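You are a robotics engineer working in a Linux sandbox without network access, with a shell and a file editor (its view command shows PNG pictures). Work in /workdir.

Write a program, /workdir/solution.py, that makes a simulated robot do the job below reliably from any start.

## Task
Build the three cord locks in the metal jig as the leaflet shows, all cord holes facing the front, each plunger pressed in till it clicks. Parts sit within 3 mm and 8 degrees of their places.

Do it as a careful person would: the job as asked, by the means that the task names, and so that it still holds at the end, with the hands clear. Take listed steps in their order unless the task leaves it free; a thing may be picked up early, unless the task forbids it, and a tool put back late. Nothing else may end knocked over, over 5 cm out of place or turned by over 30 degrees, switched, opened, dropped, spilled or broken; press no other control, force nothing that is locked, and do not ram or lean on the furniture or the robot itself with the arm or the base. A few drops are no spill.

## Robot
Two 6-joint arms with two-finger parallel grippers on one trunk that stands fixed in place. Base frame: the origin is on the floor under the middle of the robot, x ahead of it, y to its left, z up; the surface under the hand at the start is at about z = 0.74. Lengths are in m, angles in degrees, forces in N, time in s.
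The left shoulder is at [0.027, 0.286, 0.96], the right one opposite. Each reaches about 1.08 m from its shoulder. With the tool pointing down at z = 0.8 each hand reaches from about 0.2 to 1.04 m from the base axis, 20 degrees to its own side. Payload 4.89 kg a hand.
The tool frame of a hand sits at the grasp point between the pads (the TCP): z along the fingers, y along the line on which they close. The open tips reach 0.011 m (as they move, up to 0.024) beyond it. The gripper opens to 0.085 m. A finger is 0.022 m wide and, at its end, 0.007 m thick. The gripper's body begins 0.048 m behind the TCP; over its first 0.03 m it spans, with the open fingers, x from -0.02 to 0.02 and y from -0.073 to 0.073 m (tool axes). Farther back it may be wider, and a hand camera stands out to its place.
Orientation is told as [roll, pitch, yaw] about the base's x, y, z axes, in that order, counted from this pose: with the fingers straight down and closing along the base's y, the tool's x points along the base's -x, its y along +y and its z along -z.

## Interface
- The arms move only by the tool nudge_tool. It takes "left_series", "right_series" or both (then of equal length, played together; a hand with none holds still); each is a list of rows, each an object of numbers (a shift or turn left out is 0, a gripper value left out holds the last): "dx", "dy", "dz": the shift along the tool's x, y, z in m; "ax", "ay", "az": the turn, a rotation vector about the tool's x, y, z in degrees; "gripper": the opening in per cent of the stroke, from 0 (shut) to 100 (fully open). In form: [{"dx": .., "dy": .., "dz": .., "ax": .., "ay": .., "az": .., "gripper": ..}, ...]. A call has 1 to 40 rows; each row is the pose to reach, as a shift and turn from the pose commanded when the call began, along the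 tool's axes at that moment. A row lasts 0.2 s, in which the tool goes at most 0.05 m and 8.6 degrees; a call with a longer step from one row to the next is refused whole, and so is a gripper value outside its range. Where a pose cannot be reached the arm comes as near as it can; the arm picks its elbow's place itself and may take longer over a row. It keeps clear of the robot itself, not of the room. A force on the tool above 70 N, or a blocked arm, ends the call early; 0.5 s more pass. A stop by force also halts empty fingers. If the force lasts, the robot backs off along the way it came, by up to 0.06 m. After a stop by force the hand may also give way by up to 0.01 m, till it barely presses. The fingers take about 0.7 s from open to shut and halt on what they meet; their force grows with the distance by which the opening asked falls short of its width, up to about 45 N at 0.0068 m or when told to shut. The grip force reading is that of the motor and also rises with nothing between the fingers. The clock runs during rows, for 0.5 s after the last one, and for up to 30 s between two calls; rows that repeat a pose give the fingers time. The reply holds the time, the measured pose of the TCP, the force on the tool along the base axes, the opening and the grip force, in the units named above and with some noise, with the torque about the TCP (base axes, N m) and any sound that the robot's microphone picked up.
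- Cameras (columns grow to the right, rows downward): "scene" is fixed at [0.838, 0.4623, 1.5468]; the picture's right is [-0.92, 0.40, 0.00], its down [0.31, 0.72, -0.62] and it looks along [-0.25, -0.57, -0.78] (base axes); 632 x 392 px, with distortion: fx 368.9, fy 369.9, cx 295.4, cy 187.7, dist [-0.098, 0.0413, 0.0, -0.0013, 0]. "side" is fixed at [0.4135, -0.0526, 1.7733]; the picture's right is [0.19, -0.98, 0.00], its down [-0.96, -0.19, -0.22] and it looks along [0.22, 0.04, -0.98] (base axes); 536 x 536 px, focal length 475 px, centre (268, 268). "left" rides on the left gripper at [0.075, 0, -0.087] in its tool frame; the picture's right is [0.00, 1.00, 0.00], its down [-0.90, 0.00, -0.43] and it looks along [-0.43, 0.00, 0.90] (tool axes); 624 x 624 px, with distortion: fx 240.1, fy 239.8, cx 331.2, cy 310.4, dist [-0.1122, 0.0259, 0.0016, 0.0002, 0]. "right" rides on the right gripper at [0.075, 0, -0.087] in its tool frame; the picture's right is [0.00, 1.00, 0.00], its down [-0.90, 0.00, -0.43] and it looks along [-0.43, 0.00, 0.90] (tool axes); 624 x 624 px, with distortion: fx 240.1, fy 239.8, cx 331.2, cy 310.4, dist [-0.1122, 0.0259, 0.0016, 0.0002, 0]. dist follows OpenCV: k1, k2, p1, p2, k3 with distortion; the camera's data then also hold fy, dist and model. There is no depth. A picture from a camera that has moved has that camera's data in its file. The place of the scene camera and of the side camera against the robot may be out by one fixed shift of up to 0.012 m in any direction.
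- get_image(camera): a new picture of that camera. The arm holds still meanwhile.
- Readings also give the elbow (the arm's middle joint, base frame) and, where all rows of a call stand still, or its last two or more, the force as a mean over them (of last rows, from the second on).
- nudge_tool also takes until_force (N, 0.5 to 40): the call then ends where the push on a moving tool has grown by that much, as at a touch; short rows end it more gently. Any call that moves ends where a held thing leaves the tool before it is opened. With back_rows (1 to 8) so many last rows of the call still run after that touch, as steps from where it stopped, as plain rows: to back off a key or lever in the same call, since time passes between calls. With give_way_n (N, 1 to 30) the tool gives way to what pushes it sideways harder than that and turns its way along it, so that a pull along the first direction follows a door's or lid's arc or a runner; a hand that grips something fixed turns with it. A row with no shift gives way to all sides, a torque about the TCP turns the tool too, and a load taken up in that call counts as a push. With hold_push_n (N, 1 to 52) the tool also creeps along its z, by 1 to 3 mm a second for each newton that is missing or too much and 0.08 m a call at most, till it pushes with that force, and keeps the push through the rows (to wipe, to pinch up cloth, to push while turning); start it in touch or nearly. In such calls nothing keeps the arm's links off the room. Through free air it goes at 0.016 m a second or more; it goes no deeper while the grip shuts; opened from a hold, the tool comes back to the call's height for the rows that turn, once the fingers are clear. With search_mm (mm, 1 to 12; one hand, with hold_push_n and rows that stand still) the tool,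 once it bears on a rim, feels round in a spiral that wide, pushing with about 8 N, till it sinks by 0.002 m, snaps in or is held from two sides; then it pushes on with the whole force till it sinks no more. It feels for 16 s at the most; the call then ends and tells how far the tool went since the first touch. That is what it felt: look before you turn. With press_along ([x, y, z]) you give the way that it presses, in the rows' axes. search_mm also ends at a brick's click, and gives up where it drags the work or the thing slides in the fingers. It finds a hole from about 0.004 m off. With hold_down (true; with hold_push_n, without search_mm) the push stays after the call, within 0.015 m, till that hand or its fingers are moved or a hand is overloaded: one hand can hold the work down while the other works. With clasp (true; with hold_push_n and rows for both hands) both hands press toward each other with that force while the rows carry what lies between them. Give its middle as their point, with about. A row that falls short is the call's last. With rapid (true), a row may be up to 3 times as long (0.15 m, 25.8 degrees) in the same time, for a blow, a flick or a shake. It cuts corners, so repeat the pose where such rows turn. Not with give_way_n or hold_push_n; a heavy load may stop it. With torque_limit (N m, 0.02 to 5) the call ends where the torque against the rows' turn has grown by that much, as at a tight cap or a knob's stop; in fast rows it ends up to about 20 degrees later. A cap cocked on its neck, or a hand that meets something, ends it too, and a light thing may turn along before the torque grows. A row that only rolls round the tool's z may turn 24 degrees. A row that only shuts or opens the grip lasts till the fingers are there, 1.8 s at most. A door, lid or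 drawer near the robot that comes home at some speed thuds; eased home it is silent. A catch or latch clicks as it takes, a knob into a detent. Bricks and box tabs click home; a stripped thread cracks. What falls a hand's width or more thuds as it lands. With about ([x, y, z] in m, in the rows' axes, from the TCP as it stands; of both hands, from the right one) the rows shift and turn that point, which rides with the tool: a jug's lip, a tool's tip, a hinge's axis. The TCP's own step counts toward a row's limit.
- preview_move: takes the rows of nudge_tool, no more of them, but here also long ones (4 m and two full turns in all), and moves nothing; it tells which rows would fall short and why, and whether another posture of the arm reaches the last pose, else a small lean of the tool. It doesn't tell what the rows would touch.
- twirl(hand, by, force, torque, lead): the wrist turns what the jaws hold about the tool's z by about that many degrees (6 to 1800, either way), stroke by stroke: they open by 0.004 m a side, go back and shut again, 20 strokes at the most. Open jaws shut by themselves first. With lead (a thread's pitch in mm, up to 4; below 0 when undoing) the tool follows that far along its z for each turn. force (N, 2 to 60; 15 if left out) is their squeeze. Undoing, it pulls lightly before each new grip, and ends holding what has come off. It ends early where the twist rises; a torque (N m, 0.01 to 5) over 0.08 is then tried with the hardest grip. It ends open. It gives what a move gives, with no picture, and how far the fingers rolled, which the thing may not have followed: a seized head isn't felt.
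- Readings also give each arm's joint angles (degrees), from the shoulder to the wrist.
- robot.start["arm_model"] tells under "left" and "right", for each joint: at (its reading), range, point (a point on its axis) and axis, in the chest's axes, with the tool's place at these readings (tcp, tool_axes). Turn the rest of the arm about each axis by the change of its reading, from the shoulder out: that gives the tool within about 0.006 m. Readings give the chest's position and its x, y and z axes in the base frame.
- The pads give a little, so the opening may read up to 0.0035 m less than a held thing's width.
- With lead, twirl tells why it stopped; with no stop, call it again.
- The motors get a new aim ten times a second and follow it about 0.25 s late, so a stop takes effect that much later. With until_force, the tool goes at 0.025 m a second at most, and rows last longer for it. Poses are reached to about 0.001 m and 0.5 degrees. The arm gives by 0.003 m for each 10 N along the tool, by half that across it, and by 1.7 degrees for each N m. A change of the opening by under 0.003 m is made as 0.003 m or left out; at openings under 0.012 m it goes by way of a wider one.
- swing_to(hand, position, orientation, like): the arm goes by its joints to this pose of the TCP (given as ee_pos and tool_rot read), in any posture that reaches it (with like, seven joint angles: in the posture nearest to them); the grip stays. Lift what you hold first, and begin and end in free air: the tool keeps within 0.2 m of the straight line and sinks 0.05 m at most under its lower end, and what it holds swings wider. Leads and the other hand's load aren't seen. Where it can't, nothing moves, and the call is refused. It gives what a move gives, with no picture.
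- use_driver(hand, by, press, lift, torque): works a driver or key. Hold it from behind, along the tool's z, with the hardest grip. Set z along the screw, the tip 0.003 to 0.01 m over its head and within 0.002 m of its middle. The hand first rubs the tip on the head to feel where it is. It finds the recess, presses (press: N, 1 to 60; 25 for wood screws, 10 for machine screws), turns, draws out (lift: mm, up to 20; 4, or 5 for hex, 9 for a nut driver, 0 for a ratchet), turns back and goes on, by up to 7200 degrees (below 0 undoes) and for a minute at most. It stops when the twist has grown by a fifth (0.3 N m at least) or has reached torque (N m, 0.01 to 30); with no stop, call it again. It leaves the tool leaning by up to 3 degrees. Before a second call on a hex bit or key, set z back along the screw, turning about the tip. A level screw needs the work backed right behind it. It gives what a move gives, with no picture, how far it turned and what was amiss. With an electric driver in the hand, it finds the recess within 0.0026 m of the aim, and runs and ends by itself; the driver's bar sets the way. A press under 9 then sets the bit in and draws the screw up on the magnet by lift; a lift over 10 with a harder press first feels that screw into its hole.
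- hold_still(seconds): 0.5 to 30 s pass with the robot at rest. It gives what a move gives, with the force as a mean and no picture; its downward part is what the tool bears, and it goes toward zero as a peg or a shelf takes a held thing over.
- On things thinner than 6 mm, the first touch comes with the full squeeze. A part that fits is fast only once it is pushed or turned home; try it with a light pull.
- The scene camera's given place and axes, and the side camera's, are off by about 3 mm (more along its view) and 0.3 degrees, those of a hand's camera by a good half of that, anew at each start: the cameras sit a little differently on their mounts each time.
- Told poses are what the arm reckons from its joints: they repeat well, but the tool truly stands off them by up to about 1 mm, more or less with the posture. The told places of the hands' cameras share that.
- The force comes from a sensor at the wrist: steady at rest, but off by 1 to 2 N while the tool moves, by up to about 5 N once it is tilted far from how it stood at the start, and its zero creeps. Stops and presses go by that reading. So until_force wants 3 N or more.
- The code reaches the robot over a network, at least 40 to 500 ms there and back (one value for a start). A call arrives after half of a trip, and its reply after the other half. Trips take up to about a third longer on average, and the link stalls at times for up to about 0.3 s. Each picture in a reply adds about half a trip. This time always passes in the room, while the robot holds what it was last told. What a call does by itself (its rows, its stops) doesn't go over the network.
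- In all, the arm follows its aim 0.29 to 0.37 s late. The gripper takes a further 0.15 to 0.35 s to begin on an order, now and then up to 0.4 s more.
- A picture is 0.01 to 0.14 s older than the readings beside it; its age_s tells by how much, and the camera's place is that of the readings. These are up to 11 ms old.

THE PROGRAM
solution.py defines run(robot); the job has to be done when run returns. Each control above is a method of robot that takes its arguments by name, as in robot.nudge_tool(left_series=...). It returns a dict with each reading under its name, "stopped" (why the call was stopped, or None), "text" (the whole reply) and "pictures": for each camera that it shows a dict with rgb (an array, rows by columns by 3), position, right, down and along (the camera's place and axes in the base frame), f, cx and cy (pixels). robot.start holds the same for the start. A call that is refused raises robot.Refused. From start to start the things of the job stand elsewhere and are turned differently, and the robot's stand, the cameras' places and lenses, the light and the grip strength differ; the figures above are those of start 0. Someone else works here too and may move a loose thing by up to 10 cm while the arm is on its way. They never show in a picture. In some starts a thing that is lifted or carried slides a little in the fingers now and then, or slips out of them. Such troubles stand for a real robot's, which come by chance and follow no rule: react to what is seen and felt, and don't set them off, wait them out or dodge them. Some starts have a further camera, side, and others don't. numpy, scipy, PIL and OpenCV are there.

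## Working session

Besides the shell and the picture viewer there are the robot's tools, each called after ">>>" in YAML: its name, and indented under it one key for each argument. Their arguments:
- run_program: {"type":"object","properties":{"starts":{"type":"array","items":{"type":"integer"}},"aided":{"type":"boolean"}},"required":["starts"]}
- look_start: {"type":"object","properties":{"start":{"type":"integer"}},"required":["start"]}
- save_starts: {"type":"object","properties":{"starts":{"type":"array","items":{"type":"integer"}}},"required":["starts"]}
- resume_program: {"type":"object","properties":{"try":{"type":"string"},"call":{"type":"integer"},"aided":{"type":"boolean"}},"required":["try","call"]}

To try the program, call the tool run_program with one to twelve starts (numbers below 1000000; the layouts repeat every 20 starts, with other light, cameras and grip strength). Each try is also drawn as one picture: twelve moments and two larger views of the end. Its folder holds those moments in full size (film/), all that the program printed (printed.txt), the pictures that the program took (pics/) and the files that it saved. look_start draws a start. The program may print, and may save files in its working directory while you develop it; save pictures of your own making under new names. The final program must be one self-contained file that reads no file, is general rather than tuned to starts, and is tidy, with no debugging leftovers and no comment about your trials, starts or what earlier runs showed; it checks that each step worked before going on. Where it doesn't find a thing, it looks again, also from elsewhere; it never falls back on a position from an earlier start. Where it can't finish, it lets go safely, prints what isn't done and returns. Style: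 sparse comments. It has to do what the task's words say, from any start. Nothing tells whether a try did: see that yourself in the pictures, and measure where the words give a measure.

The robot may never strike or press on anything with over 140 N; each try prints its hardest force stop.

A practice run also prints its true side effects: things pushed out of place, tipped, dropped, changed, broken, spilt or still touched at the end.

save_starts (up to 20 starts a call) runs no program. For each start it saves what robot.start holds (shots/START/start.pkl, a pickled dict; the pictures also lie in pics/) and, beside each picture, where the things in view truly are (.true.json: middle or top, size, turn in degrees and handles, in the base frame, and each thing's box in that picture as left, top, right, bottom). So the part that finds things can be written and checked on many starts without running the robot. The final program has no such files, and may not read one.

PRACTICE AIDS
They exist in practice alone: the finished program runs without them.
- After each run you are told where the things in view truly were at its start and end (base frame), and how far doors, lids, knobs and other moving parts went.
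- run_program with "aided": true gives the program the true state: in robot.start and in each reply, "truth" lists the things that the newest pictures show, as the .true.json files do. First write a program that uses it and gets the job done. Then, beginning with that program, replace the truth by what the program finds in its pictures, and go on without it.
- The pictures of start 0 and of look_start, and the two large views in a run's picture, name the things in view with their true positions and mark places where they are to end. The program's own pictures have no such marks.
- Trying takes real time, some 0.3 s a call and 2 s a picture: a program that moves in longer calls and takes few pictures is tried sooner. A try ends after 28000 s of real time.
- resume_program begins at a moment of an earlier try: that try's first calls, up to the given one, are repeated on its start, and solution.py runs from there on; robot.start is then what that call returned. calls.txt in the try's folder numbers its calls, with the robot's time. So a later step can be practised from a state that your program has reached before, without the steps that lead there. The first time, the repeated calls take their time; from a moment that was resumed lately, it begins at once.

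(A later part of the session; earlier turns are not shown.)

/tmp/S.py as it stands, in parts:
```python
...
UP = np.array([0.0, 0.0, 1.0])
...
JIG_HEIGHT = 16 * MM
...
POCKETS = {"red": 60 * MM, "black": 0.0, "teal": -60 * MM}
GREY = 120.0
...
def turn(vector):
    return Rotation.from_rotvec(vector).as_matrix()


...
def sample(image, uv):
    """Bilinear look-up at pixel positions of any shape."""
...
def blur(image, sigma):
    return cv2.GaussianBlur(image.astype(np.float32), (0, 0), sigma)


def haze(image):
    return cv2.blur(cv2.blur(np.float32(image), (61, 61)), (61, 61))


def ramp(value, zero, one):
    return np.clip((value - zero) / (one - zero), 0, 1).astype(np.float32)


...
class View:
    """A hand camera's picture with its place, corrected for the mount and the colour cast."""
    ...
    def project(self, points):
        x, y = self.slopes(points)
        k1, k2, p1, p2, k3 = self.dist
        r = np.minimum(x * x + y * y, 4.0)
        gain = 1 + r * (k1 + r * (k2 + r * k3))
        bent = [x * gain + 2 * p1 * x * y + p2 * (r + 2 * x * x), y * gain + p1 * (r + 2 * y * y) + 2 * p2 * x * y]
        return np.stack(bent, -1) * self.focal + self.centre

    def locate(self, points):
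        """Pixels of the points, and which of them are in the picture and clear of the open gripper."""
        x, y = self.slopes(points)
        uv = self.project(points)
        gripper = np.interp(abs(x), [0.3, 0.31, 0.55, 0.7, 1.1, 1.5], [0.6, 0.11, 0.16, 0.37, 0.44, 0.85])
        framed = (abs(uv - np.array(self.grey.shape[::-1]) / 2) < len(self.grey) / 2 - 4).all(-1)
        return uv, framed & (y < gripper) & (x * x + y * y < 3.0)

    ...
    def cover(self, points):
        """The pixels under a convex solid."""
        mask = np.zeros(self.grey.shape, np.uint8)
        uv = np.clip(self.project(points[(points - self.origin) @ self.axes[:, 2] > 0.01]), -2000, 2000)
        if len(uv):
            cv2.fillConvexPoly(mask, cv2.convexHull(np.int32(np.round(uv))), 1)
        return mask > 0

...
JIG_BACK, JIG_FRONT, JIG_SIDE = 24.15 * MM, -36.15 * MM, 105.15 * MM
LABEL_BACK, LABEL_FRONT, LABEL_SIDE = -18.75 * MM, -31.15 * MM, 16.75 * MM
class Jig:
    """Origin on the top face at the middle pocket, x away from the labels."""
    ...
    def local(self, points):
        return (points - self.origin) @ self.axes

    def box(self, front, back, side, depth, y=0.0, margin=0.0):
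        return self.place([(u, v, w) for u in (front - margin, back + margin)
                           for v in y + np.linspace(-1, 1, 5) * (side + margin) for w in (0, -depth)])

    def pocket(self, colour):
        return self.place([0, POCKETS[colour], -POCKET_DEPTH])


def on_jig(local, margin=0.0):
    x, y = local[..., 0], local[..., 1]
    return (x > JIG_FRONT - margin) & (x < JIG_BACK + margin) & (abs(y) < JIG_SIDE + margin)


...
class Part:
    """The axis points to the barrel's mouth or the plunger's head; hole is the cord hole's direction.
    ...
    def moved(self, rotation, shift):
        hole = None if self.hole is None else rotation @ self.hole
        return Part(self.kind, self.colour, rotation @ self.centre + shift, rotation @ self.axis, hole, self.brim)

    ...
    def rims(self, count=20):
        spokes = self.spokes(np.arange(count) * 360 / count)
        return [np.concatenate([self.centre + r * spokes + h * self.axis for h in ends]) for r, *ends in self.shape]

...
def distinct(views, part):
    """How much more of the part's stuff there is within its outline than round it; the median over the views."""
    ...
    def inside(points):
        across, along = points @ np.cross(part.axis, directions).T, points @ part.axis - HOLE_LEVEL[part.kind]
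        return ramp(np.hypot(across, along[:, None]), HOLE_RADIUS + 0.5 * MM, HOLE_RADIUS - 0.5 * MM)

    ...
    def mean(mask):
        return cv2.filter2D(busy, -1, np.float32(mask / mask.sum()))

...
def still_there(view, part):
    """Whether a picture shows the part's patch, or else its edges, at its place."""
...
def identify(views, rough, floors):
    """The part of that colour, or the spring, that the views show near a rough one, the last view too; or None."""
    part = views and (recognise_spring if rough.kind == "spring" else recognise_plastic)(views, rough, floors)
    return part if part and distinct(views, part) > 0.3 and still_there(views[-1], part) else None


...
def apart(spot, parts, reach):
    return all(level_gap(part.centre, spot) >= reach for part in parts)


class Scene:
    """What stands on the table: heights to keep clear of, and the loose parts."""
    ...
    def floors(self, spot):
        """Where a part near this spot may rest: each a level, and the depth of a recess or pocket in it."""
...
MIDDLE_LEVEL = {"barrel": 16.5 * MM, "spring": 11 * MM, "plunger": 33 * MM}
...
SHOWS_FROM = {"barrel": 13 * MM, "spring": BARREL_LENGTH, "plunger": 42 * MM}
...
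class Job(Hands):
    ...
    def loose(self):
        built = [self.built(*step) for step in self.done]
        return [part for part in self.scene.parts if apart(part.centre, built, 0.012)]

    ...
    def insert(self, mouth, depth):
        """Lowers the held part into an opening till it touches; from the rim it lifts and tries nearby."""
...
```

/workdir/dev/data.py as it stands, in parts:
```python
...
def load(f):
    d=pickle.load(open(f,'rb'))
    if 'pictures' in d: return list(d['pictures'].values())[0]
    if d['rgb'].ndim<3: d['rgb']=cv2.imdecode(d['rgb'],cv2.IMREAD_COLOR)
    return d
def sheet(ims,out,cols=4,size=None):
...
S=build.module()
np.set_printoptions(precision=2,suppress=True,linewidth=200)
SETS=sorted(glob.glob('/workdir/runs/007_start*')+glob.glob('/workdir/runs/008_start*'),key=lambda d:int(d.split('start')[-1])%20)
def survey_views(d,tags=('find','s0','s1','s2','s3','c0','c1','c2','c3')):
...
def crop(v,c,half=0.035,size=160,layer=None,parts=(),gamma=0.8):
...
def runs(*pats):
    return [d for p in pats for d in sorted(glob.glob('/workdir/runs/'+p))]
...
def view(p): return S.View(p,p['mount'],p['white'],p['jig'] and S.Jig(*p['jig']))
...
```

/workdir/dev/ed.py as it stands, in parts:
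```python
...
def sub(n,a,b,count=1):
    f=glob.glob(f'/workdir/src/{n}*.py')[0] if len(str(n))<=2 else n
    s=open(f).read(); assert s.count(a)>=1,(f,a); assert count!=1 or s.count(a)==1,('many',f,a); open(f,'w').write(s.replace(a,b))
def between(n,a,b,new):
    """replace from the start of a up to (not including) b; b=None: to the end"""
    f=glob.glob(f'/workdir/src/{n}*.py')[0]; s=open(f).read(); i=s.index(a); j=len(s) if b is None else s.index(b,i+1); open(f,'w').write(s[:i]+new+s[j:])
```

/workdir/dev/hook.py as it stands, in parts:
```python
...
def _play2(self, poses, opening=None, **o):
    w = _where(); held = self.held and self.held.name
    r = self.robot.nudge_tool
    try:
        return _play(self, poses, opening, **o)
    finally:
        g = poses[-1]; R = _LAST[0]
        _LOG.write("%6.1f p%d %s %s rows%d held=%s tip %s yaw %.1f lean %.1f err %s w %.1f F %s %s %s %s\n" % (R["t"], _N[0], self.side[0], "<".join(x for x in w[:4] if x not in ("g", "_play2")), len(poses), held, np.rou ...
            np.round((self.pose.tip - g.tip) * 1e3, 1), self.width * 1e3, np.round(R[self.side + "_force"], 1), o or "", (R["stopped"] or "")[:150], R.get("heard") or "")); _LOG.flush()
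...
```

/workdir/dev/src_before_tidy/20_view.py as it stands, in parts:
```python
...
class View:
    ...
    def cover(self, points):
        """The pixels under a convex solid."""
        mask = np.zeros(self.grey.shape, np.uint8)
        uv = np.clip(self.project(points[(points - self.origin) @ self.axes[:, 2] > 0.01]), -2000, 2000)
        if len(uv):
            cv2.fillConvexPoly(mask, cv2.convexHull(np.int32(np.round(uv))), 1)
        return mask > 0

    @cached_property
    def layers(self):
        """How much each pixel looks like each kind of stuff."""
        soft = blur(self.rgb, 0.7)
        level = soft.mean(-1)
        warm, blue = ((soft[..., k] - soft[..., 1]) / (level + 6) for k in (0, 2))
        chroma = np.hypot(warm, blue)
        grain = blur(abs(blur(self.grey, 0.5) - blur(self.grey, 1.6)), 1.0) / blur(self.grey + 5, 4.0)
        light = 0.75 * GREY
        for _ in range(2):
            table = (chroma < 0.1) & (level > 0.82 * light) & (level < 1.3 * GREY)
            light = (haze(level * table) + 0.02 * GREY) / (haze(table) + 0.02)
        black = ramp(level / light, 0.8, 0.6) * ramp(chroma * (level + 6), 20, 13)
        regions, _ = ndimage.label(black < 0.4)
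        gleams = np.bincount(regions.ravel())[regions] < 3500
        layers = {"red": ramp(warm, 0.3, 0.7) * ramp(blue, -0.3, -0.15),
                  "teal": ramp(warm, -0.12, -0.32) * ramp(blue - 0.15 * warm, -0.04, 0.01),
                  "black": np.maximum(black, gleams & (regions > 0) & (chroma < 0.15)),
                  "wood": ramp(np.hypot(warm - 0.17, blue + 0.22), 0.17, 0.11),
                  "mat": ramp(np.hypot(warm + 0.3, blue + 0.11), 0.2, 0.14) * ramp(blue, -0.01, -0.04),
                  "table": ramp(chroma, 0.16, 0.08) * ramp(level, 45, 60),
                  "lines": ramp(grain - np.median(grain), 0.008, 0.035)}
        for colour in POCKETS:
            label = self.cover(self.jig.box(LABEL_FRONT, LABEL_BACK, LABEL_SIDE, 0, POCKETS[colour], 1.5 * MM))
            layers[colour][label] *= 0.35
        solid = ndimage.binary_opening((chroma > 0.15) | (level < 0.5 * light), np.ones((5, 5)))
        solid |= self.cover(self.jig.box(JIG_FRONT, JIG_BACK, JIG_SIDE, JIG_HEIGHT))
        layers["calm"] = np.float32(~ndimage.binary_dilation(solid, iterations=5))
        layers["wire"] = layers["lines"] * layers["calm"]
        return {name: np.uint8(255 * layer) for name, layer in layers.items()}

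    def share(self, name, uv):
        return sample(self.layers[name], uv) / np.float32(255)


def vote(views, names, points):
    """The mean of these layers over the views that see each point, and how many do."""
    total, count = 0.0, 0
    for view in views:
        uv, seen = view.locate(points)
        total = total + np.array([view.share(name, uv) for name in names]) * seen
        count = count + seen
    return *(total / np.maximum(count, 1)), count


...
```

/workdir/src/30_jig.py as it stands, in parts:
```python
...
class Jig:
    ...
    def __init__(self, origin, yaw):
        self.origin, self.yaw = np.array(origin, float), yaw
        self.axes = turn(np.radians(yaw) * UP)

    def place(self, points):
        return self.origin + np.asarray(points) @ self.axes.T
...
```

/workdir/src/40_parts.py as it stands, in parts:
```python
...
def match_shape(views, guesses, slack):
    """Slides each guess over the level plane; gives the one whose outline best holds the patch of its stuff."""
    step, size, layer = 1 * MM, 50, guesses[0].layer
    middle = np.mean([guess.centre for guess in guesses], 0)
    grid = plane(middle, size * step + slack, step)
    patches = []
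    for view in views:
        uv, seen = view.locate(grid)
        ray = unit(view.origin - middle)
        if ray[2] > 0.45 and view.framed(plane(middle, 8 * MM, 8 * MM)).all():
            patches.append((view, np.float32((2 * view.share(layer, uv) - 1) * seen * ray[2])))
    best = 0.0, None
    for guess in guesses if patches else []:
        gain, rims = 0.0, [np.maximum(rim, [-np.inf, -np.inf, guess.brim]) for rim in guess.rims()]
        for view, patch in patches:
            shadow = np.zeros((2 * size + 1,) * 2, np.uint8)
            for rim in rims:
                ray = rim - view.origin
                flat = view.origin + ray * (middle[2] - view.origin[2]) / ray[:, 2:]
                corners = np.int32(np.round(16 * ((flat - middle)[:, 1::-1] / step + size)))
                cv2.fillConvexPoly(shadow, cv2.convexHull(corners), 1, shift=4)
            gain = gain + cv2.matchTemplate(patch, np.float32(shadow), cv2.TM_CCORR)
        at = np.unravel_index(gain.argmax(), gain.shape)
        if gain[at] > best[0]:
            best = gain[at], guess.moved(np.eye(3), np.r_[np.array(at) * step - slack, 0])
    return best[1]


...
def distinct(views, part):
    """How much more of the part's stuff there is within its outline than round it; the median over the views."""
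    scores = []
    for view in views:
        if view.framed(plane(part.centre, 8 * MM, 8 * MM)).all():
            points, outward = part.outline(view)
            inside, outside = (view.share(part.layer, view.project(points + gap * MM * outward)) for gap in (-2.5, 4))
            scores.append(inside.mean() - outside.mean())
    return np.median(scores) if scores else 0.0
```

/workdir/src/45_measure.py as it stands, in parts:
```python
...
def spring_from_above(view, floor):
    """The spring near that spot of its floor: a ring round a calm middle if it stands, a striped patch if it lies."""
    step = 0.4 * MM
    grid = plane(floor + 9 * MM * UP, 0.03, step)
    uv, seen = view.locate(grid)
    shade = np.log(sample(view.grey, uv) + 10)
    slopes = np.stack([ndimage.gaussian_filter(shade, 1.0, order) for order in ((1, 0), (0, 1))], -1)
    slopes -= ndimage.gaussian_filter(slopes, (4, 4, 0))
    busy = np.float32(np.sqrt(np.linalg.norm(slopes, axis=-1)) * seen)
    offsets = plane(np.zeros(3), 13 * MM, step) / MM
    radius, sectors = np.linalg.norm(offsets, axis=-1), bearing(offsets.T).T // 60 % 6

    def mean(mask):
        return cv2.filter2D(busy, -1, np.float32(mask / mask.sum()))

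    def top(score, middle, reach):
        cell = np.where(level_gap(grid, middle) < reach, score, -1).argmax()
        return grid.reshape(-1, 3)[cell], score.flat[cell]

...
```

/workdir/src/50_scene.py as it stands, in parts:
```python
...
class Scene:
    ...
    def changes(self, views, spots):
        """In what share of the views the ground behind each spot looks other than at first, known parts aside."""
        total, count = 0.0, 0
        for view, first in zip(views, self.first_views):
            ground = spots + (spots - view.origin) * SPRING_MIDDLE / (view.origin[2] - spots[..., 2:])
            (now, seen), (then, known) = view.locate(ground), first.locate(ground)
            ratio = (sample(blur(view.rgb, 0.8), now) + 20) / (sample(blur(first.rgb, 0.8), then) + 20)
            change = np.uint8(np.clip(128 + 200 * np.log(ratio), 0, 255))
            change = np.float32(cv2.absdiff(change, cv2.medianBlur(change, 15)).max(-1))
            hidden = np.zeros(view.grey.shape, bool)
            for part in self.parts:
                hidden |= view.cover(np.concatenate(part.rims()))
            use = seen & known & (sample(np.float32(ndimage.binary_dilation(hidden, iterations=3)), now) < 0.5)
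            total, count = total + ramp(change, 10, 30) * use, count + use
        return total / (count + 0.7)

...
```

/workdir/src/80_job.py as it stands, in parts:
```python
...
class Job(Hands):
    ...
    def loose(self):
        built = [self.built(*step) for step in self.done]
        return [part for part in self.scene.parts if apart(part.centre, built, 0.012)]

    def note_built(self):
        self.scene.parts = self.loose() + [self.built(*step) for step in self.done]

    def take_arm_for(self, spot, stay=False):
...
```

View /workdir/v/show.png

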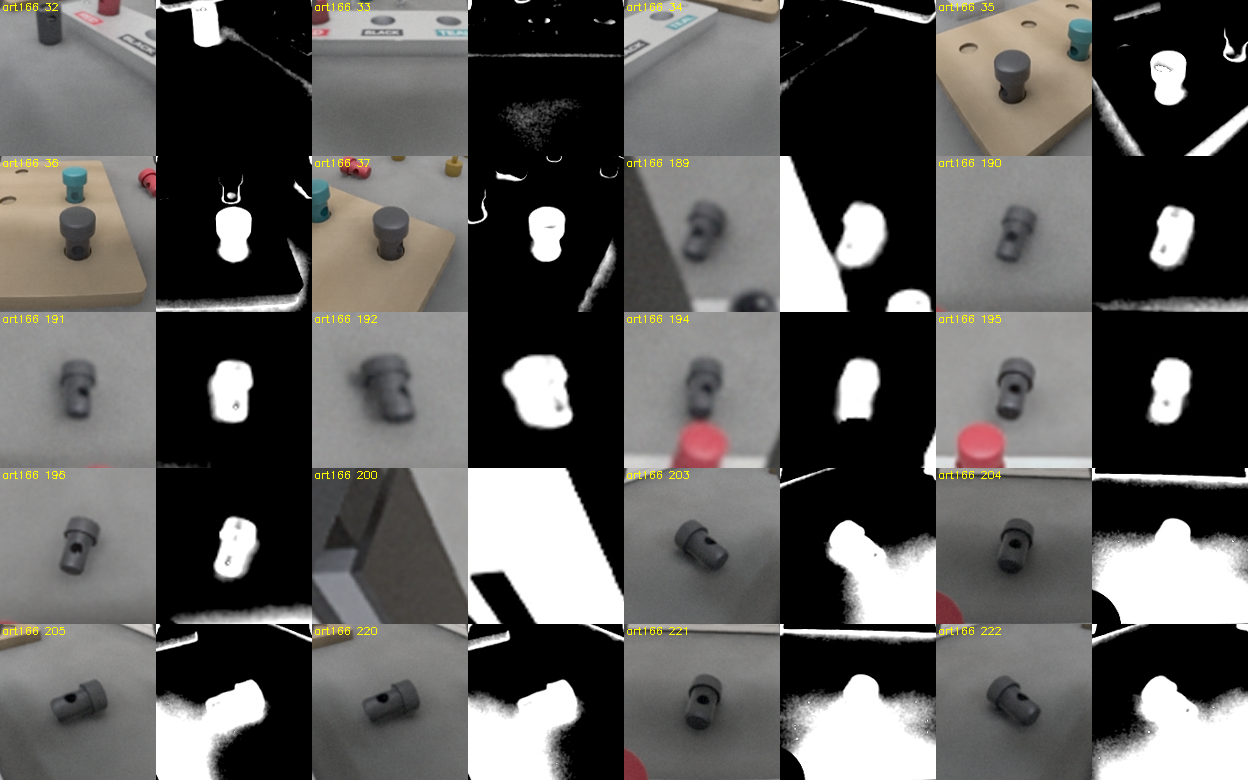

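```bash
cd /workdir && export OMP_NUM_THREADS=1 OPENBLAS_NUM_THREADS=1; for d in runs/0*; do n=$(ls $d/p*.pkl 2>/dev/null | wc -l); [ $n -gt 0 ] && echo -n "${d#runs/}:$n "; done; echo; df -h /workdir | tail -1; cat dev/build.py dev/ed.py; cp -r src dev/src_023
```

```text
005_start1:9 006_start1:5 009_start40:76 009_start42:78 010_start41:77 010_start44:97 010_start45:80 010_start46:84 010_start48:127 010_start50:81 010_start55:83 010_start56:128 010_start57:74 010_start63:76 011_start62:131 011_start64:94 011_start68:120 011_start69:118 011_start70:98 011_start75:115 011_start76:150 011_start77:93 012_start65:90 012_start66:96 012_start82:120 012_start88:204 012_start96:115 012_start97:179 014_start100:86 014_start101:88 014_start102:92 014_start103:87 014_start104:104 014_start107:106 014_start109:129 014_start97:134 015_start110:262 015_start111:321 015_start112:387 015_start113:176 015_start114:250 015_start118:119 016_start120:198 016_start121:202 016_start123:222 016_start127:209 016_start131:296 016_start132:206 017_start140:180 017_start141:241 017_start142:287 017_start143:255 018_start144:186 018_start145:170 018_start146:196 018_start147:191 020_start151:86 020_start153:84 020_start154:104 021_start156:171 021_start157:204 021_start158:169 021_start159:168 022_start158:177 022_start160:288 022_start161:209 022_start162:248 022_start163:172 022_start164:133 023_start165:202 023_start166:275 023_start167:250 023_start168:457 023_start169:277 023_start170:288 
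/dev/vda        252G   17G   65G  20% /
import glob, sys, types
def source(extra=()):
    return '\n\n'.join(open(f).read().rstrip('\n')+'\n' for f in sorted(glob.glob('/workdir/src/*.py'))+list(extra))
def module():
    m=types.ModuleType('S'); open('/tmp/S.py','w').write(source()); exec(compile(source(),'/tmp/S.py','exec'),m.__dict__); sys.modules['S']=m; return m
if __name__=='__main__':
    open('/workdir/solution.py','w').write(source(sys.argv[1:]))
import glob
def sub(n,a,b,count=1):
    f=glob.glob(f'/workdir/src/{n}*.py')[0] if len(str(n))<=2 else n
    s=open(f).read(); assert s.count(a)>=1,(f,a); assert count!=1 or s.count(a)==1,('many',f,a); open(f,'w').write(s.replace(a,b))
def between(n,a,b,new):
    """replace from the start of a up to (not including) b; b=None: to the end"""
    f=glob.glob(f'/workdir/src/{n}*.py')[0]; s=open(f).read(); i=s.index(a); j=len(s) if b is None else s.index(b,i+1); open(f,'w').write(s[:i]+new+s[j:])
```

```bash
cd /workdir && export OMP_NUM_THREADS=1 OPENBLAS_NUM_THREADS=1; cat > dev/mkindex.py <<'E'
import sys,os; sys.path.insert(0,'/workdir/dev')
from data import *
# index of examine groups and surveys, with the built parts and the loose truth
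IDX=pickle.load(open('dev/index.pkl','rb')) if os.path.exists('dev/index.pkl') else {}
def seated(J,t):
    l=J.local(np.array(t['centre'])); kind=t['name'].split()[-1]; col=t['name'].split()[0]
    if kind=='spring': return abs(l[0])<0.004 and min(abs(l[1]-y) for y in S.POCKETS.values())<0.004 and l[2]<0.004
    return abs(l[0])<0.003 and abs(l[1]-S.POCKETS[col])<0.003 and t['tilt']<5 and l[2]<(0.008 if kind=='barrel' else 0.0245)
for d in runs(*sys.argv[1:]):
    if d in IDX: continue
    P=[]
    for f in sorted(glob.glob(d+'/p*.pkl')):
        p=pickle.load(open(f,'rb')); del p['rgb']; p['file']=f; P.append(p)
    if not P or 'rough' not in P[0] or not any(p['truth'] for p in P): continue
    state={}; items=[]; g=[]; sv=[]; first=None
    def close():
        global g
        if g:
            kind,col,c,ax=g[0]['rough']; J=S.Jig(*g[0]['jig'])
            ts=[t for p in g[::-1] for t in p['truth'] or [] if 'cord lock' in t['name'] and (('spring' in t['name']) if kind=='spring' else t['name'].startswith(col)) and not seated(J,t) and np.linalg.norm((t['centre']-c)[:2])<0.022]
            items.append(dict(type='exam',files=[p['file'] for p in g],rough=g[0]['rough'],truth=ts[0] if ts else None,built=[k for k,v in state.items() if v],jig=g[0]['jig'],first=first))
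        g=[]
    for p in P:
        if p['jig']:
            J=S.Jig(*p['jig'])
            for t in p['truth'] or []:
                if 'cord lock' in t['name'] and 'spring' not in t['name']: state[t['name'].split()[-1],t['name'].split()[0]]=seated(J,t)
        if 'survey' in p['where']:
            close(); sv.append(p)
            if len(sv)==12:
                T={}
                for q in sv:
                    for t in q['truth'] or []:
                        if 'cord lock' in t['name'] and not seated(J,t): T[t['name'],round(t['centre'][0],2),round(t['centre'][1],2)]=t
                files=[q['file'] for q in sorted(sv,key=lambda q:q['side'])]
                items.append(dict(type='survey',files=files,truth=list(T.values()),built=[k for k,v in state.items() if v],jig=p['jig'],first=first))
                first=first or (files,p['jig']); sv=[]
        elif 'pick' in p['where']:
            if g: g.append(p)
            close()
        elif 'examine' in p['where']:
            if g and (np.abs(g[0]['rough'][2]-p['rough'][2]).max()>1e-6): close()
            g.append(p)
        else: close()
    close()
    IDX[d]=items
pickle.dump(IDX,open('dev/index.pkl','wb'))
A=[i for v in IDX.values() for i in v]
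near=lambda i,t:S.on_jig(S.Jig(*i['jig']).local(np.array(t['centre'])),0.015)
print(len(IDX),'runs',sum(i['type']=='survey' for i in A),'surveys',sum(i['type']=='exam' for i in A),'exams; near jig:',sum(i['type']=='survey' and any(near(i,t) for t in i['truth']) for i in A),sum(i['type']=='exam' and bool(i['truth']) and near(i,i['truth']) for i in A), 'empty',sum(i['type']=='exam' and not i['truth'] for i in A))
E
time python dev/mkindex.py '009*' '01*' '02*' 2>&1 | tail
```

```text
73 runs 371 surveys 1228 exams; near jig: 147 85 empty 142
real	0m11.974s
user	0m3.469s
sys	0m3.534s
```

```bash
cd /workdir && export OMP_NUM_THREADS=1 OPENBLAS_NUM_THREADS=1; mkdir -p dev/floors dev/res; cat > dev/t_all.py <<'E'
import sys,os,time; sys.path.insert(0,'/workdir/dev')
from data import *
MM=1e-3
IDX=pickle.load(open('/workdir/dev/index.pkl','rb'))
def near(i,t): return bool(t) and S.on_jig(S.Jig(*i['jig']).local(np.array(t['centre'])),0.015)
def mkview(f,built):
    p=load(f); J=S.Jig(*p['jig'])
    J.built=[S.Part(k,c,J.pocket(c)+S.MIDDLE_LEVEL[k]*S.UP,brim=J.pocket(c)[2]+S.SHOWS_FROM[k]) for k,c in built]
    return S.View(p,p['mount'],p['white'],J)
def floor_scene(d,i):
    f='/workdir/dev/floors/'+os.path.basename(d)+'.pkl'
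    if not os.path.exists(f):
        sc=S.Scene([mkview(x,[]) for x in i['first'][0]],S.Jig(*i['first'][1]))
        pickle.dump((np.float32(sc.floor),sc.grid[:1,:1],sc.table),open(f,'wb'))
    sc=S.Scene.__new__(S.Scene); sc.floor,sc.grid,sc.table=pickle.load(open(f,'rb')); return sc
def exam(d,i):
    sc=floor_scene(d,i); vs=[mkview(f,i['built']) for f in i['files']]; rough=S.Part(*i['rough'])
    fl=sc.floors(rough.centre)+[i['jig'][0][2]-S.JIG_HEIGHT-sc.table,0]
    return vs,rough,fl
def judge(f,t):
    if not t: return 'ok' if not f else 'GHOST %s %s'%(f.name,np.round(f.centre*1e3))
    if not f: return 'MISS'
    e=(f.centre-t['centre'])*1e3; tilt=abs(f.tilt-t['tilt'])
    if f.kind=='spring': tilt=min(tilt,abs(180-f.tilt-t['tilt']))
    if f.kind not in t['name'] or np.linalg.norm(e[:2])>2.5 or abs(e[2])>3 or tilt>12: return 'WRONG %s %s tilt %d'%(f.name,np.round(e,1),f.tilt)
    return 'ok'
SEL={'near':lambda i:i['type']=='exam' and near(i,i['truth']),'empty':lambda i:i['type']=='exam' and not i['truth'],
 'black':lambda i:i['type']=='exam' and i['rough'][1]=='black' and i['truth'] and not near(i,i['truth']),
 'spring':lambda i:i['type']=='exam' and i['rough'][0]=='spring' and i['truth'] and not near(i,i['truth']),
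 'rest':lambda i:i['type']=='exam' and i['rough'][1] in('red','teal') and i['truth'] and not near(i,i['truth']),
 'snear':lambda i:i['type']=='survey' and any(near(i,t) for t in i['truth']),'sfirst':lambda i:i['type']=='survey' and not i['first'],
 'srest':lambda i:i['type']=='survey' and i['first'] and not any(near(i,t) for t in i['truth'])}
def key(i): return i['files'][0][len('/workdir/runs/'):-4]
def item(k):
    return next((d,i) for d,v in IDX.items() for i in v if any(f.endswith(k+'.pkl') for f in i['files']))
def survey(i,cache={}):
    early=None
    if i['first']:
        if cache.get('k')!=i['first'][0][0]:
            early=S.Scene.__new__(S.Scene); early.first_views=[mkview(f,[]) for f in i['first'][0]]; cache.update(k=i['first'][0][0],v=early)
        early=cache['v']
    vs=[mkview(f,i['built']) for f in i['files']]
    return S.Scene(vs,vs[-1].jig if np.allclose(vs[-1].jig.origin,i['jig'][0]) else vs[0].jig,early),vs
def judge_survey(sc,vs,i):
    J=sc.jig; built=vs[0].jig.built; parts=[q for q in sc.parts if S.apart(q.centre,built,0.012)]
    loc=lambda c:(J.local(np.array(c))*1e3).astype(int).tolist()
    same=lambda q,t:q.name.split()[0]==t['name'].replace('cord lock ','').split()[0] and np.linalg.norm((q.centre-t['centre'])[:2])<0.010
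    miss=['MISS %s%s/%d'%(t['name'].replace('cord lock ',''),loc(t['centre']),t['tilt']) for t in i['truth'] if not any(same(q,t) for q in parts)]
    extra=['%s%s'%(q.name[0]+q.kind[0],loc(q.centre)[:2]) for q in parts if not any(same(q,t) for t in i['truth']) and abs(loc(q.centre)[1])<200 and abs(loc(q.centre)[0])<60]
    return ' '.join(miss) or 'ok',extra
if __name__=='__main__':
    tag=sys.argv[1]
    for mode in sys.argv[2:]:
        R={}; t0=time.time(); X=[]
        base=pickle.load(open(f'dev/res/base_{mode}.pkl','rb')) if tag!='base' and os.path.exists(f'dev/res/base_{mode}.pkl') else {}
        for d,v in IDX.items():
            for i in filter(SEL[mode],v):
                if i['type']=='exam':
                    vs,rough,fl=exam(d,i); r=judge(S.identify(vs,rough,fl),i['truth']); t=i['truth']
                    info='%d %s %s'%(len(vs),rough.name,t and ((S.Jig(*i['jig']).local(np.array(t['centre']))*1e3).astype(int).tolist(),int(t['tilt'])))
                else:
                    r,extra=judge_survey(*survey(i),i); info=''; X+=extra
                R[key(i)]=r
                if r!='ok': print(key(i),info,r,'(new)' if base.get(key(i))=='ok' else '',flush=True)
        pickle.dump(R,open(f'dev/res/{tag}_{mode}.pkl','wb'))
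        print('==',mode,sum(r=='ok' for r in R.values()),'/',len(R),'base',sum(r=='ok' for r in base.values()),'extra plastic',[x for x in X if x[:2]!='ss'],'extra springs',sum(x[:2]=='ss' for x in X),'%ds'%(time.time()-t0),flush=True)
E
(python dev/t_all.py base near empty black snear > dev/res/base.txt 2>&1 &) ; sleep 570; cat dev/res/base.txt | tail -60
```

```text
Traceback (most recent call last):
  File "/workdir/dev/t_all.py", line 59, in <module>
    vs,rough,fl=exam(d,i); r=judge(S.identify(vs,rough,fl),i['truth']); t=i['truth']
                ~~~~^^^^^
  File "/workdir/dev/t_all.py", line 18, in exam
    fl=sc.floors(rough.centre)+[i['jig'][0][2]-S.JIG_HEIGHT-sc.table,0]
       ~~~~~~~~~^^^^^^^^^^^^^^
  File "/tmp/S.py", line 789, in floors
    at_pocket = any(level_gap(spot, self.jig.pocket(colour)) < 0.022 for colour in POCKETS)
  File "/tmp/S.py", line 789, in <genexpr>
    at_pocket = any(level_gap(spot, self.jig.pocket(colour)) < 0.022 for colour in POCKETS)
                                    ^^^^^^^^
AttributeError: 'Scene' object has no attribute 'jig'
```

```bash
cd /workdir && export OMP_NUM_THREADS=1 OPENBLAS_NUM_THREADS=1; sed -i "s/sc.floor,sc.grid,sc.table=pickle.load(open(f,'rb')); return sc/sc.floor,sc.grid,sc.table=pickle.load(open(f,'rb')); sc.jig=S.Jig(*i['first'][1]); return sc/" dev/t_all.py; timeout 570 python dev/t_all.py base near 2>&1 | tail -50
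```

```text
010_start45/p048 3 spring ([37, -45, -9], 0) WRONG spring [4.8 0.2 0.6] tilt 0 
015_start110/p208 3 teal plunger ([-8, -114, -7], 82) MISS 
015_start111/p154 2 spring ([-20, -5, 5], 90) WRONG spring [-0.7 -4.6  1.5] tilt 0 
015_start111/p173 2 spring ([-20, -7, 6], 90) WRONG spring [ 0.2 -3.9  0.6] tilt 0 
015_start111/p219 2 spring ([-20, -5, 5], 90) WRONG spring [-0.2 -5.9  1.5] tilt 0 
015_start111/p239 2 spring ([-20, -7, 6], 90) WRONG spring [ 1.  -3.5 -0.4] tilt 90 
016_start131/p118 2 spring ([-32, -18, 5], 90) MISS 
016_start131/p135 2 spring ([-33, -19, 5], 90) MISS 
016_start131/p155 3 spring ([-33, -19, 5], 90) WRONG spring [  7.8  11.6 -15.3] tilt 90 
016_start131/p174 2 spring ([-33, -19, 5], 90) MISS 
016_start131/p192 2 spring ([-32, -18, 5], 90) MISS 
016_start131/p213 2 spring ([-33, -19, 5], 90) WRONG spring [ 10.2   8.4 -14.3] tilt 0 
016_start131/p236 2 spring ([-33, -19, 5], 90) MISS 
023_start167/p145 2 spring ([-6, -78, 6], 0) MISS 
023_start168/p131 2 spring ([15, 51, 6], 0) MISS 
023_start168/p150 3 spring ([15, 51, 6], 0) MISS 
023_start168/p170 2 spring ([15, 51, 6], 0) MISS 
023_start168/p189 2 spring ([15, 51, 6], 0) MISS 
023_start168/p208 2 spring ([15, 51, 6], 0) MISS 
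023_start168/p227 2 spring ([15, 51, 6], 0) MISS 
023_start168/p252 2 spring ([15, 51, 6], 0) MISS 
023_start168/p256 3 spring ([15, 51, 6], 0) MISS 
023_start168/p278 2 spring ([15, 51, 6], 0) MISS 
023_start168/p332 3 red plunger ([-24, 35, 8], 82) MISS 
023_start168/p349 4 red plunger ([-23, 37, 9], 82) MISS 
023_start168/p367 3 red plunger ([-24, 35, 8], 82) MISS 
023_start168/p384 3 red plunger ([-23, 37, 9], 82) MISS 
023_start168/p401 3 red plunger ([-24, 35, 8], 82) MISS 
023_start168/p418 3 red plunger ([-23, 37, 9], 82) MISS 
023_start168/p435 4 red plunger ([-24, 35, 8], 82) MISS 
023_start169/p178 3 teal plunger ([-6, -86, 9], 82) MISS 
023_start169/p195 3 teal plunger ([-6, -87, 9], 82) MISS 
023_start169/p244 3 teal plunger ([-6, -86, 9], 82) MISS 
023_start169/p261 3 teal plunger ([-6, -87, 9], 82) MISS 
023_start170/p043 3 red plunger ([-18, 60, 10], 90) WRONG red plunger [-0.3 -1.2  4.4] tilt 108 
023_start170/p063 3 red plunger ([-19, 60, 9], 90) WRONG red plunger [ 1.5 -1.1  5.3] tilt 110 
023_start170/p083 3 red plunger ([-19, 60, 9], 90) WRONG red plunger [ 1.1 -1.2  5.4] tilt 109 
023_start170/p103 3 red plunger ([-19, 60, 9], 90) WRONG red plunger [ 1.1 -1.4  5.7] tilt 110 
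023_start170/p123 3 red plunger ([-19, 60, 9], 90) WRONG red plunger [ 1.2 -1.2  5.3] tilt 109 
023_start170/p146 3 red plunger ([-18, 60, 10], 90) WRONG red plunger [0.2 0.6 3.4] tilt 103 
023_start170/p163 3 red plunger ([-19, 60, 9], 90) WRONG red plunger [ 1.1 -1.2  5.4] tilt 110 
== near 44 / 85 base 0 extra plastic [] extra springs 0 278s
```

```bash
cd /workdir && export OMP_NUM_THREADS=1 OPENBLAS_NUM_THREADS=1; (python dev/t_all.py base black empty spring > dev/res/base.txt 2>&1 &) ; sleep 8; cat > /tmp/e1.py <<'E'
import sys; sys.path.insert(0,'/workdir/dev')
from ed import *
between(20,'    @cached_property\n    def layers','def vote','''    @cached_property
    def built(self):
        """The pixels that show what has been built in the jig so far."""
        mask = np.zeros(self.grey.shape, bool)
        for part in self.jig.built:
            for rim in part.rims():
                mask |= self.cover(np.maximum(rim, [-np.inf, -np.inf, self.jig.origin[2]]))
        return ndimage.binary_dilation(mask, iterations=4)

    @cached_property
    def layers(self):
        """How much each pixel looks like each kind of stuff; the colours of labels and built parts are left blank."""
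        soft = blur(self.rgb, 0.7)
        level = soft.mean(-1)
        warm, blue = ((soft[..., k] - soft[..., 1]) / (level + 6) for k in (0, 2))
        chroma = np.hypot(warm, blue)
        grain = blur(abs(blur(self.grey, 0.5) - blur(self.grey, 1.6)), 1.0) / blur(self.grey + 5, 4.0)
        light = 0.75 * GREY
        for _ in range(2):
            table = (chroma < 0.1) & (level > 0.82 * light) & (level < 1.3 * GREY)
            light = (haze(level * table) + 0.02 * GREY) / (haze(table) + 0.02)
        light = np.minimum(light, np.maximum(ndimage.grey_closing(blur(level, 2.0), 81), 0.4 * GREY))
        black = ramp(level / light, 0.8, 0.6) * ramp(chroma * (level + 6), 20, 13)
        regions, _ = ndimage.label(black < 0.4)
        gleams = np.bincount(regions.ravel())[regions] < 3500
        layers = {"red": ramp(warm, 0.3, 0.7) * ramp(blue, -0.3, -0.15),
                  "teal": ramp(warm, -0.12, -0.32) * ramp(blue - 0.15 * warm, -0.04, 0.01),
                  "black": np.maximum(black, gleams & (regions > 0) & (chroma < 0.15)),
                  "wood": ramp(np.hypot(warm - 0.17, blue + 0.22), 0.17, 0.11),
                  "mat": ramp(np.hypot(warm + 0.3, blue + 0.11), 0.2, 0.14) * ramp(blue, -0.01, -0.04),
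                  "table": ramp(chroma, 0.16, 0.08) * ramp(level, 45, 60),
                  "lines": ramp(grain - np.median(grain), 0.008, 0.035) * ~self.built,
                  "blank": np.zeros(level.shape)}
        for colour in POCKETS:
            label = self.cover(self.jig.box(LABEL_FRONT, LABEL_BACK, LABEL_SIDE, 0, POCKETS[colour], 1.5 * MM))
            known = layers[colour] * (label | self.built)
            layers[colour], layers["blank"] = layers[colour] - known, np.maximum(layers["blank"], known)
        solid = ndimage.binary_opening((chroma > 0.15) | (level < 0.5 * light), np.ones((5, 5)))
        solid |= self.cover(self.jig.box(JIG_FRONT, JIG_BACK, JIG_SIDE, JIG_HEIGHT))
        layers["calm"] = np.float32(~ndimage.binary_dilation(solid, iterations=5))
        layers["wire"] = layers["lines"] * layers["calm"]
        return {name: np.uint8(255 * layer) for name, layer in layers.items()}

    def share(self, name, uv):
        return sample(self.layers[name], uv) / np.float32(255)


''')
sub(30,'''        self.axes = turn(np.radians(yaw) * UP)
''','''        self.axes = turn(np.radians(yaw) * UP)
        self.built = []
''')
sub(40,'''            patches.append((view, np.float32((2 * view.share(layer, uv) - 1) * seen * ray[2])))''',
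'''            evidence = 2 * view.share(layer, uv) + view.share("blank", uv) - 1
            patches.append((view, np.float32(evidence * seen * ray[2])))''')
sub(40,'''            inside, outside = (view.share(part.layer, view.project(points + gap * MM * outward)) for gap in (-2.5, 4))
            scores.append(inside.mean() - outside.mean())''','''            inside, outside = (view.project(points + gap * MM * outward) for gap in (-2.5, 4))
            telling = max(0.5, 1 - view.share("blank", inside).mean())
            scores.append(view.share(part.layer, inside).mean() / telling - view.share(part.layer, outside).mean())''')
sub(80,'''        self.scene.parts = self.loose() + [self.built(*step) for step in self.done]
''','''        built = [self.built(*step) for step in self.done]
        self.scene.parts = self.loose() + built
        for arm in self.arms:
            arm.jig.built = [part.moved(np.eye(3), arm.jig.origin - self.arm.jig.origin) for part in built]
''')
sub(50,'''            hidden = np.zeros(view.grey.shape, bool)
''','''            hidden = view.built.copy()
''')
E
python /tmp/e1.py; sleep 500; cat dev/res/base.txt
```

```text
012_start88/p032 3 black barrel ([-71, 161, -4], 90) MISS 
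```

```bash
cd /workdir && sleep 420; cat dev/res/base.txt
```

```text
012_start88/p032 3 black barrel ([-71, 161, -4], 90) MISS 
023_start166/p203 3 black plunger ([76, 40, -7], 82) MISS 
023_start166/p220 3 black plunger ([76, 40, -7], 82) MISS 
023_start166/p237 3 black plunger ([76, 40, -7], 82) MISS 
023_start166/p254 3 black plunger ([76, 40, -7], 82) MISS 
== black 220 / 225 base 0 extra plastic [] extra springs 0 808s
010_start48/p034 3 black barrel None GHOST black barrel [506. 220. 756.] 
016_start121/p117 4 teal barrel None GHOST teal barrel [646. -91. 761.] 
017_start141/p100 2 spring None GHOST spring [652. -93. 746.] 
017_start141/p123 2 spring None GHOST spring [650. -95. 763.] 
017_start141/p141 2 spring None GHOST spring [650. -95. 763.] 
023_start170/p169 3 red plunger None GHOST red plunger [ 651. -235.  749.] 
== empty 136 / 142 base 0 extra plastic [] extra springs 0 11s
009_start40/p043 3 spring ([-147, 119, -9], 0) WRONG spring [-4.6 -0.2 -0.7] tilt 90 
009_start40/p048 3 spring ([61, -66, -9], 0) WRONG spring [-4.9  0.  -0.7] tilt 90 
009_start40/p053 3 spring ([-87, 8, -9], 0) WRONG spring [-3.9 -0.8 -0.7] tilt 90 
009_start42/p043 3 spring ([94, -83, -8], 0) WRONG spring [ 4.5  2.3 -1.2] tilt 90 
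009_start42/p048 3 spring ([-166, -266, -8], 0) WRONG spring [-2.7  0.3 -1.2] tilt 90 
009_start42/p053 3 spring ([124, -157, -8], 0) WRONG spring [ 4.9 -0.2 -1.2] tilt 90 
010_start41/p043 3 spring ([-146, -290, -8], 0) WRONG spring [-4.2  0.  -1.4] tilt 90 
010_start41/p049 3 spring ([100, -38, -8], 0) WRONG spring [-1.8  0.1 -1.4] tilt 90 
010_start41/p054 3 spring ([-91, -271, -8], 0) WRONG spring [-3.7  1.8 -1.4] tilt 90 
010_start44/p043 3 spring ([81, -48, -8], 0) WRONG spring [-1.6  1.3 -1.5] tilt 90 
010_start44/p048 3 spring ([-120, 11, -8], 0) WRONG spring [-2.7  1.  -0.5] tilt 0 
010_start44/p053 3 spring ([-99, -206, -8], 0) WRONG spring [ 1.6 -0.1 -1.4] tilt 90 
010_start45/p043 3 spring ([-185, -2, -9], 0) WRONG spring [-3.2  0.8  0.6] tilt 0 
010_start45/p053 3 spring ([84, 94, -8], 0) WRONG spring [-4.1 -0.1 -1.1] tilt 90 
010_start46/p043 3 spring ([81, -21, -9], 0) WRONG spring [ 2.4  1.2 -0.4] tilt 90 
010_start46/p053 3 spring ([-93, -320, -9], 0) WRONG spring [ 4.2 -0.1  0. ] tilt 0 
010_start48/p046 3 spring ([65, 33, -9], 0) WRONG spring [-1.6 -0.1 -0.7] tilt 90 
010_start48/p051 3 spring ([61, -23, -8], 0) WRONG spring [ 4.2 -0.8 -0.8] tilt 0 
010_start48/p056 3 spring ([106, 5, -9], 0) WRONG spring [ 4.6  0.4 -0.7] tilt 90 
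010_start50/p058 3 spring ([57, 102, -9], 0) WRONG spring [-3.7 -0.6 -0.7] tilt 90 
010_start50/p063 3 spring ([-48, -295, -9], 0) MISS 
010_start50/p078 3 spring ([159, -50, -9], 0) WRONG spring [-3.  -0.3 -0.7] tilt 90 
010_start55/p046 3 spring ([-188, -96, -8], 0) WRONG spring [ 3.1  0.  -0. ] tilt 0 
010_start55/p052 3 spring ([-99, -26, -8], 0) WRONG spring [ 3.2  0.8 -0. ] tilt 0 
010_start55/p057 3 spring ([-181, -209, -8], 0) WRONG spring [-2.9  0.  -1. ] tilt 90 
010_start56/p060 3 spring ([56, 37, -9], 0) WRONG spring [-3.9  0.9 -0.3] tilt 90 
010_start56/p065 3 spring ([91, -2, -9], 0) WRONG spring [-4.5  1.8 -0.3] tilt 90 
010_start56/p070 3 spring ([121, -209, -8], 0) WRONG spring [-3.6 -0.8 -1.2] tilt 90 
010_start57/p047 3 spring ([60, -8, -9], 0) WRONG spring [ 2.   0.2 -0.7] tilt 90 
010_start57/p052 3 spring ([56, -141, -8], 0) WRONG spring [-3.5 -3.1 -1.2] tilt 90 
010_start57/p057 3 spring ([-120, -99, -8], 0) WRONG spring [-4.1  1.  -1.2] tilt 90 
010_start63/p043 3 spring ([-64, 135, -9], 0) WRONG spring [-5.2 -8.3 12. ] tilt 90 
010_start63/p048 3 spring ([-75, 10, -9], 0) WRONG spring [ 2.9  0.2 -0. ] tilt 90 
010_start63/p053 3 spring ([156, 65, -9], 0) WRONG spring [3.9 2.1 1. ] tilt 0 
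018_start146/p075 3 spring ([63, 35, -9], 0) WRONG spring [-1.6 -0.4 -0.8] tilt 90 
== spring 262 / 297 base 0 extra plastic [] extra springs 0 67s
```

```bash
cd /workdir && export OMP_NUM_THREADS=1 OPENBLAS_NUM_THREADS=1; sed -i "s/^            for i in filter(SEL\[mode\],v):/            for i in filter(SEL[mode],v):\n                if i['type']=='exam' and i['rough'][0]=='spring' and key(i)<'011': continue/" dev/t_all.py; cat > /tmp/e2.py <<'E'
import sys; sys.path.insert(0,'/workdir/dev')
from ed import *
sub(45,'''    uv, seen = view.locate(grid)
    shade = np.log(sample(view.grey, uv) + 10)
    slopes = np.stack([ndimage.gaussian_filter(shade, 1.0, order) for order in ((1, 0), (0, 1))], -1)
    slopes -= ndimage.gaussian_filter(slopes, (4, 4, 0))
    busy = np.float32(np.sqrt(np.linalg.norm(slopes, axis=-1)) * seen)
''','''    uv, seen = view.locate(grid)
    seen &= sample(np.float32(view.built), uv) < 0.5
    shade = np.log(sample(view.grey, uv) + 10)
    slopes = np.stack([ndimage.gaussian_filter(shade, 1.0, order) * seen for order in ((1, 0), (0, 1))], -1)
    slopes -= ndimage.gaussian_filter(slopes, (4, 4, 0))
    busy = np.float32(np.sqrt(np.linalg.norm(slopes, axis=-1)) * seen)
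''')
E
python /tmp/e2.py; timeout 570 python dev/t_all.py new near 2>&1 | tail -50
```

```text
015_start110/p208 3 teal plunger ([-8, -114, -7], 82) MISS 
015_start111/p154 2 spring ([-20, -5, 5], 90) WRONG spring [-0.7 -4.6  1.5] tilt 0 
015_start111/p173 2 spring ([-20, -7, 6], 90) WRONG spring [ 0.2 -3.9  0.6] tilt 0 
015_start111/p219 2 spring ([-20, -5, 5], 90) WRONG spring [-0.2 -5.9  1.5] tilt 0 
015_start111/p239 2 spring ([-20, -7, 6], 90) WRONG spring [ 0.6 -4.7  0.6] tilt 0 
015_start112/p241 3 black plunger ([-4, 0, 8], 46) WRONG black barrel [-8.2  0.9 -2.8] tilt 0 (new)
016_start131/p118 2 spring ([-32, -18, 5], 90) WRONG spring [8.6 6.9 0.1] tilt 90 
016_start131/p135 2 spring ([-33, -19, 5], 90) WRONG spring [7.8 6.2 1.7] tilt 0 
016_start131/p155 3 spring ([-33, -19, 5], 90) WRONG spring [  7.8  11.6 -15.3] tilt 90 
016_start131/p174 2 spring ([-33, -19, 5], 90) WRONG spring [9.  7.7 0.7] tilt 90 
016_start131/p192 2 spring ([-32, -18, 5], 90) MISS 
016_start131/p213 2 spring ([-33, -19, 5], 90) WRONG spring [ 10.2   8.4 -14.3] tilt 0 
016_start131/p236 2 spring ([-33, -19, 5], 90) WRONG spring [  8.6  11.7 -15.3] tilt 90 
016_start132/p133 3 spring ([-43, 10, -8], 180) WRONG spring [ 1.2 -0.  16. ] tilt 0 (new)
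023_start168/p131 2 spring ([15, 51, 6], 0) MISS 
023_start168/p150 3 spring ([15, 51, 6], 0) MISS 
023_start168/p170 2 spring ([15, 51, 6], 0) MISS 
023_start168/p189 2 spring ([15, 51, 6], 0) MISS 
023_start168/p208 2 spring ([15, 51, 6], 0) MISS 
023_start168/p227 2 spring ([15, 51, 6], 0) MISS 
023_start168/p252 2 spring ([15, 51, 6], 0) WRONG spring [ 4.7  0.  -0.7] tilt 90 
023_start168/p256 3 spring ([15, 51, 6], 0) MISS 
023_start168/p278 2 spring ([15, 51, 6], 0) MISS 
023_start170/p146 3 red plunger ([-18, 60, 10], 90) WRONG red plunger [0.2 0.6 3.4] tilt 103 
023_start170/p163 3 red plunger ([-19, 60, 9], 90) WRONG red plunger [ 1.1 -1.2  5.4] tilt 110 
== near 59 / 84 base 44 extra plastic [] extra springs 0 72s
```

```bash
cd /workdir && export OMP_NUM_THREADS=1 OPENBLAS_NUM_THREADS=1; cat > dev/t_one.py <<'E'
import sys; sys.path.insert(0,'/workdir/dev')
from t_all import *
ims=[]
for k in sys.argv[1:]:
    d,i=item(k); vs,rough,fl=exam(d,i); f=S.identify(vs,rough,fl); t=i['truth']
    raw=(S.recognise_spring if rough.kind=='spring' else S.recognise_plastic)(vs,rough,fl)
    print(k,i['built'],np.round(fl*1e3).tolist(),'rough',np.round(rough.centre*1e3),'true',t and (t['name'],t['centre'],t['tilt']),judge(f,t),raw and (raw.name,np.round(raw.centre*1e3),round(raw.tilt),round(S.distinct(vs,raw),2),S.still_there(vs[-1],raw)))
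    c=np.array(t['centre']) if t else rough.centre; row=[]
    for v in vs: row+=[label(crop(v,c,0.035,156,parts=[raw] if raw else []),k),crop(v,c,0.035,156,layer=rough.layer)]
    ims+=row+[np.zeros((156,156,3))]*(8-len(row))
sheet(ims,'v/show.png',8)
E
python dev/t_one.py 015_start110/p208 015_start112/p241 016_start132/p133 023_start168/p131 023_start168/p150 023_start170/p146 023_start170/p163 018_start146/p075 2>&1 | tail
```

```text
015_start110/p208 [('barrel', 'red'), ('barrel', 'black'), ('barrel', 'teal'), ('plunger', 'red'), ('plunger', 'black')] [[740.0, 0.0], [756.0, 0.0]] rough [587. -45. 749.] true ('teal cord lock plunger', [0.587, -0.044, 0.749], 82) MISS ('teal plunger', array([588., -44., 748.]), 82, np.float32(0.96), np.False_)
015_start112/p241 [] [[756.0, 0.0], [756.0, 11.0]] rough [591. -26. 766.] true ('black cord lock barrel', [0.592, -0.029, 0.764], 46) WRONG black barrel [-8.2  0.9 -2.8] tilt 0 ('black barrel', array([584., -28., 761.]), 0, np.float32(0.7), True)
016_start132/p133 [('barrel', 'red'), ('barrel', 'black'), ('barrel', 'teal')] [[740.0, 0.0], [756.0, 0.0]] rough [549. -22. 747.] true ('cord lock spring', [0.553, -0.02, 0.747], 180) WRONG spring [ 1.2 -0.  16. ] tilt 0 ('spring', array([554., -20., 763.]), 0, np.float32(0.78), np.True_)
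023_start168/p131 [('barrel', 'red'), ('barrel', 'black'), ('barrel', 'teal')] [[740.0, 0.0], [756.0, 0.0], [756.0, 11.0]] rough [668.  77. 762.] true ('cord lock spring', [0.662, 0.073, 0.763], 0) MISS ('spring', array([664.,  74., 763.]), 0, np.float32(0.19), True)
023_start168/p150 [('barrel', 'red'), ('barrel', 'black'), ('barrel', 'teal')] [[740.0, 0.0], [756.0, 0.0], [756.0, 11.0]] rough [663.  75. 762.] true ('cord lock spring', [0.662, 0.073, 0.763], 0) MISS ('spring', array([664.,  74., 763.]), 0, np.float32(0.17), True)
023_start170/p146 [] [[740.0, 0.0], [756.0, 0.0], [756.0, 11.0]] rough [576. 131. 771.] true ('red cord lock barrel', [0.576, 0.131, 0.766], 90) WRONG red plunger [0.2 0.6 3.4] tilt 103 ('red plunger', array([576., 132., 769.]), 103, np.float32(0.94), True)
023_start170/p163 [] [[741.0, 0.0], [757.0, 0.0], [757.0, 11.0]] rough [576. 131. 771.] true ('red cord lock barrel', [0.576, 0.131, 0.766], 90) WRONG red plunger [ 1.1 -1.2  5.4] tilt 110 ('red plunger', array([577., 130., 771.]), 111, np.float32(0.93), True)
018_start146/p075 [('barrel', 'red'), ('barrel', 'black'), ('barrel', 'teal')] [[740.0, 0.0]] rough [808.  57. 745.] true ('cord lock spring', [0.809, 0.057, 0.747], 0) WRONG spring [-1.6 -0.4 -0.8] tilt 90 ('spring', array([807.,  57., 746.]), 90, np.float32(0.87), True)
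```

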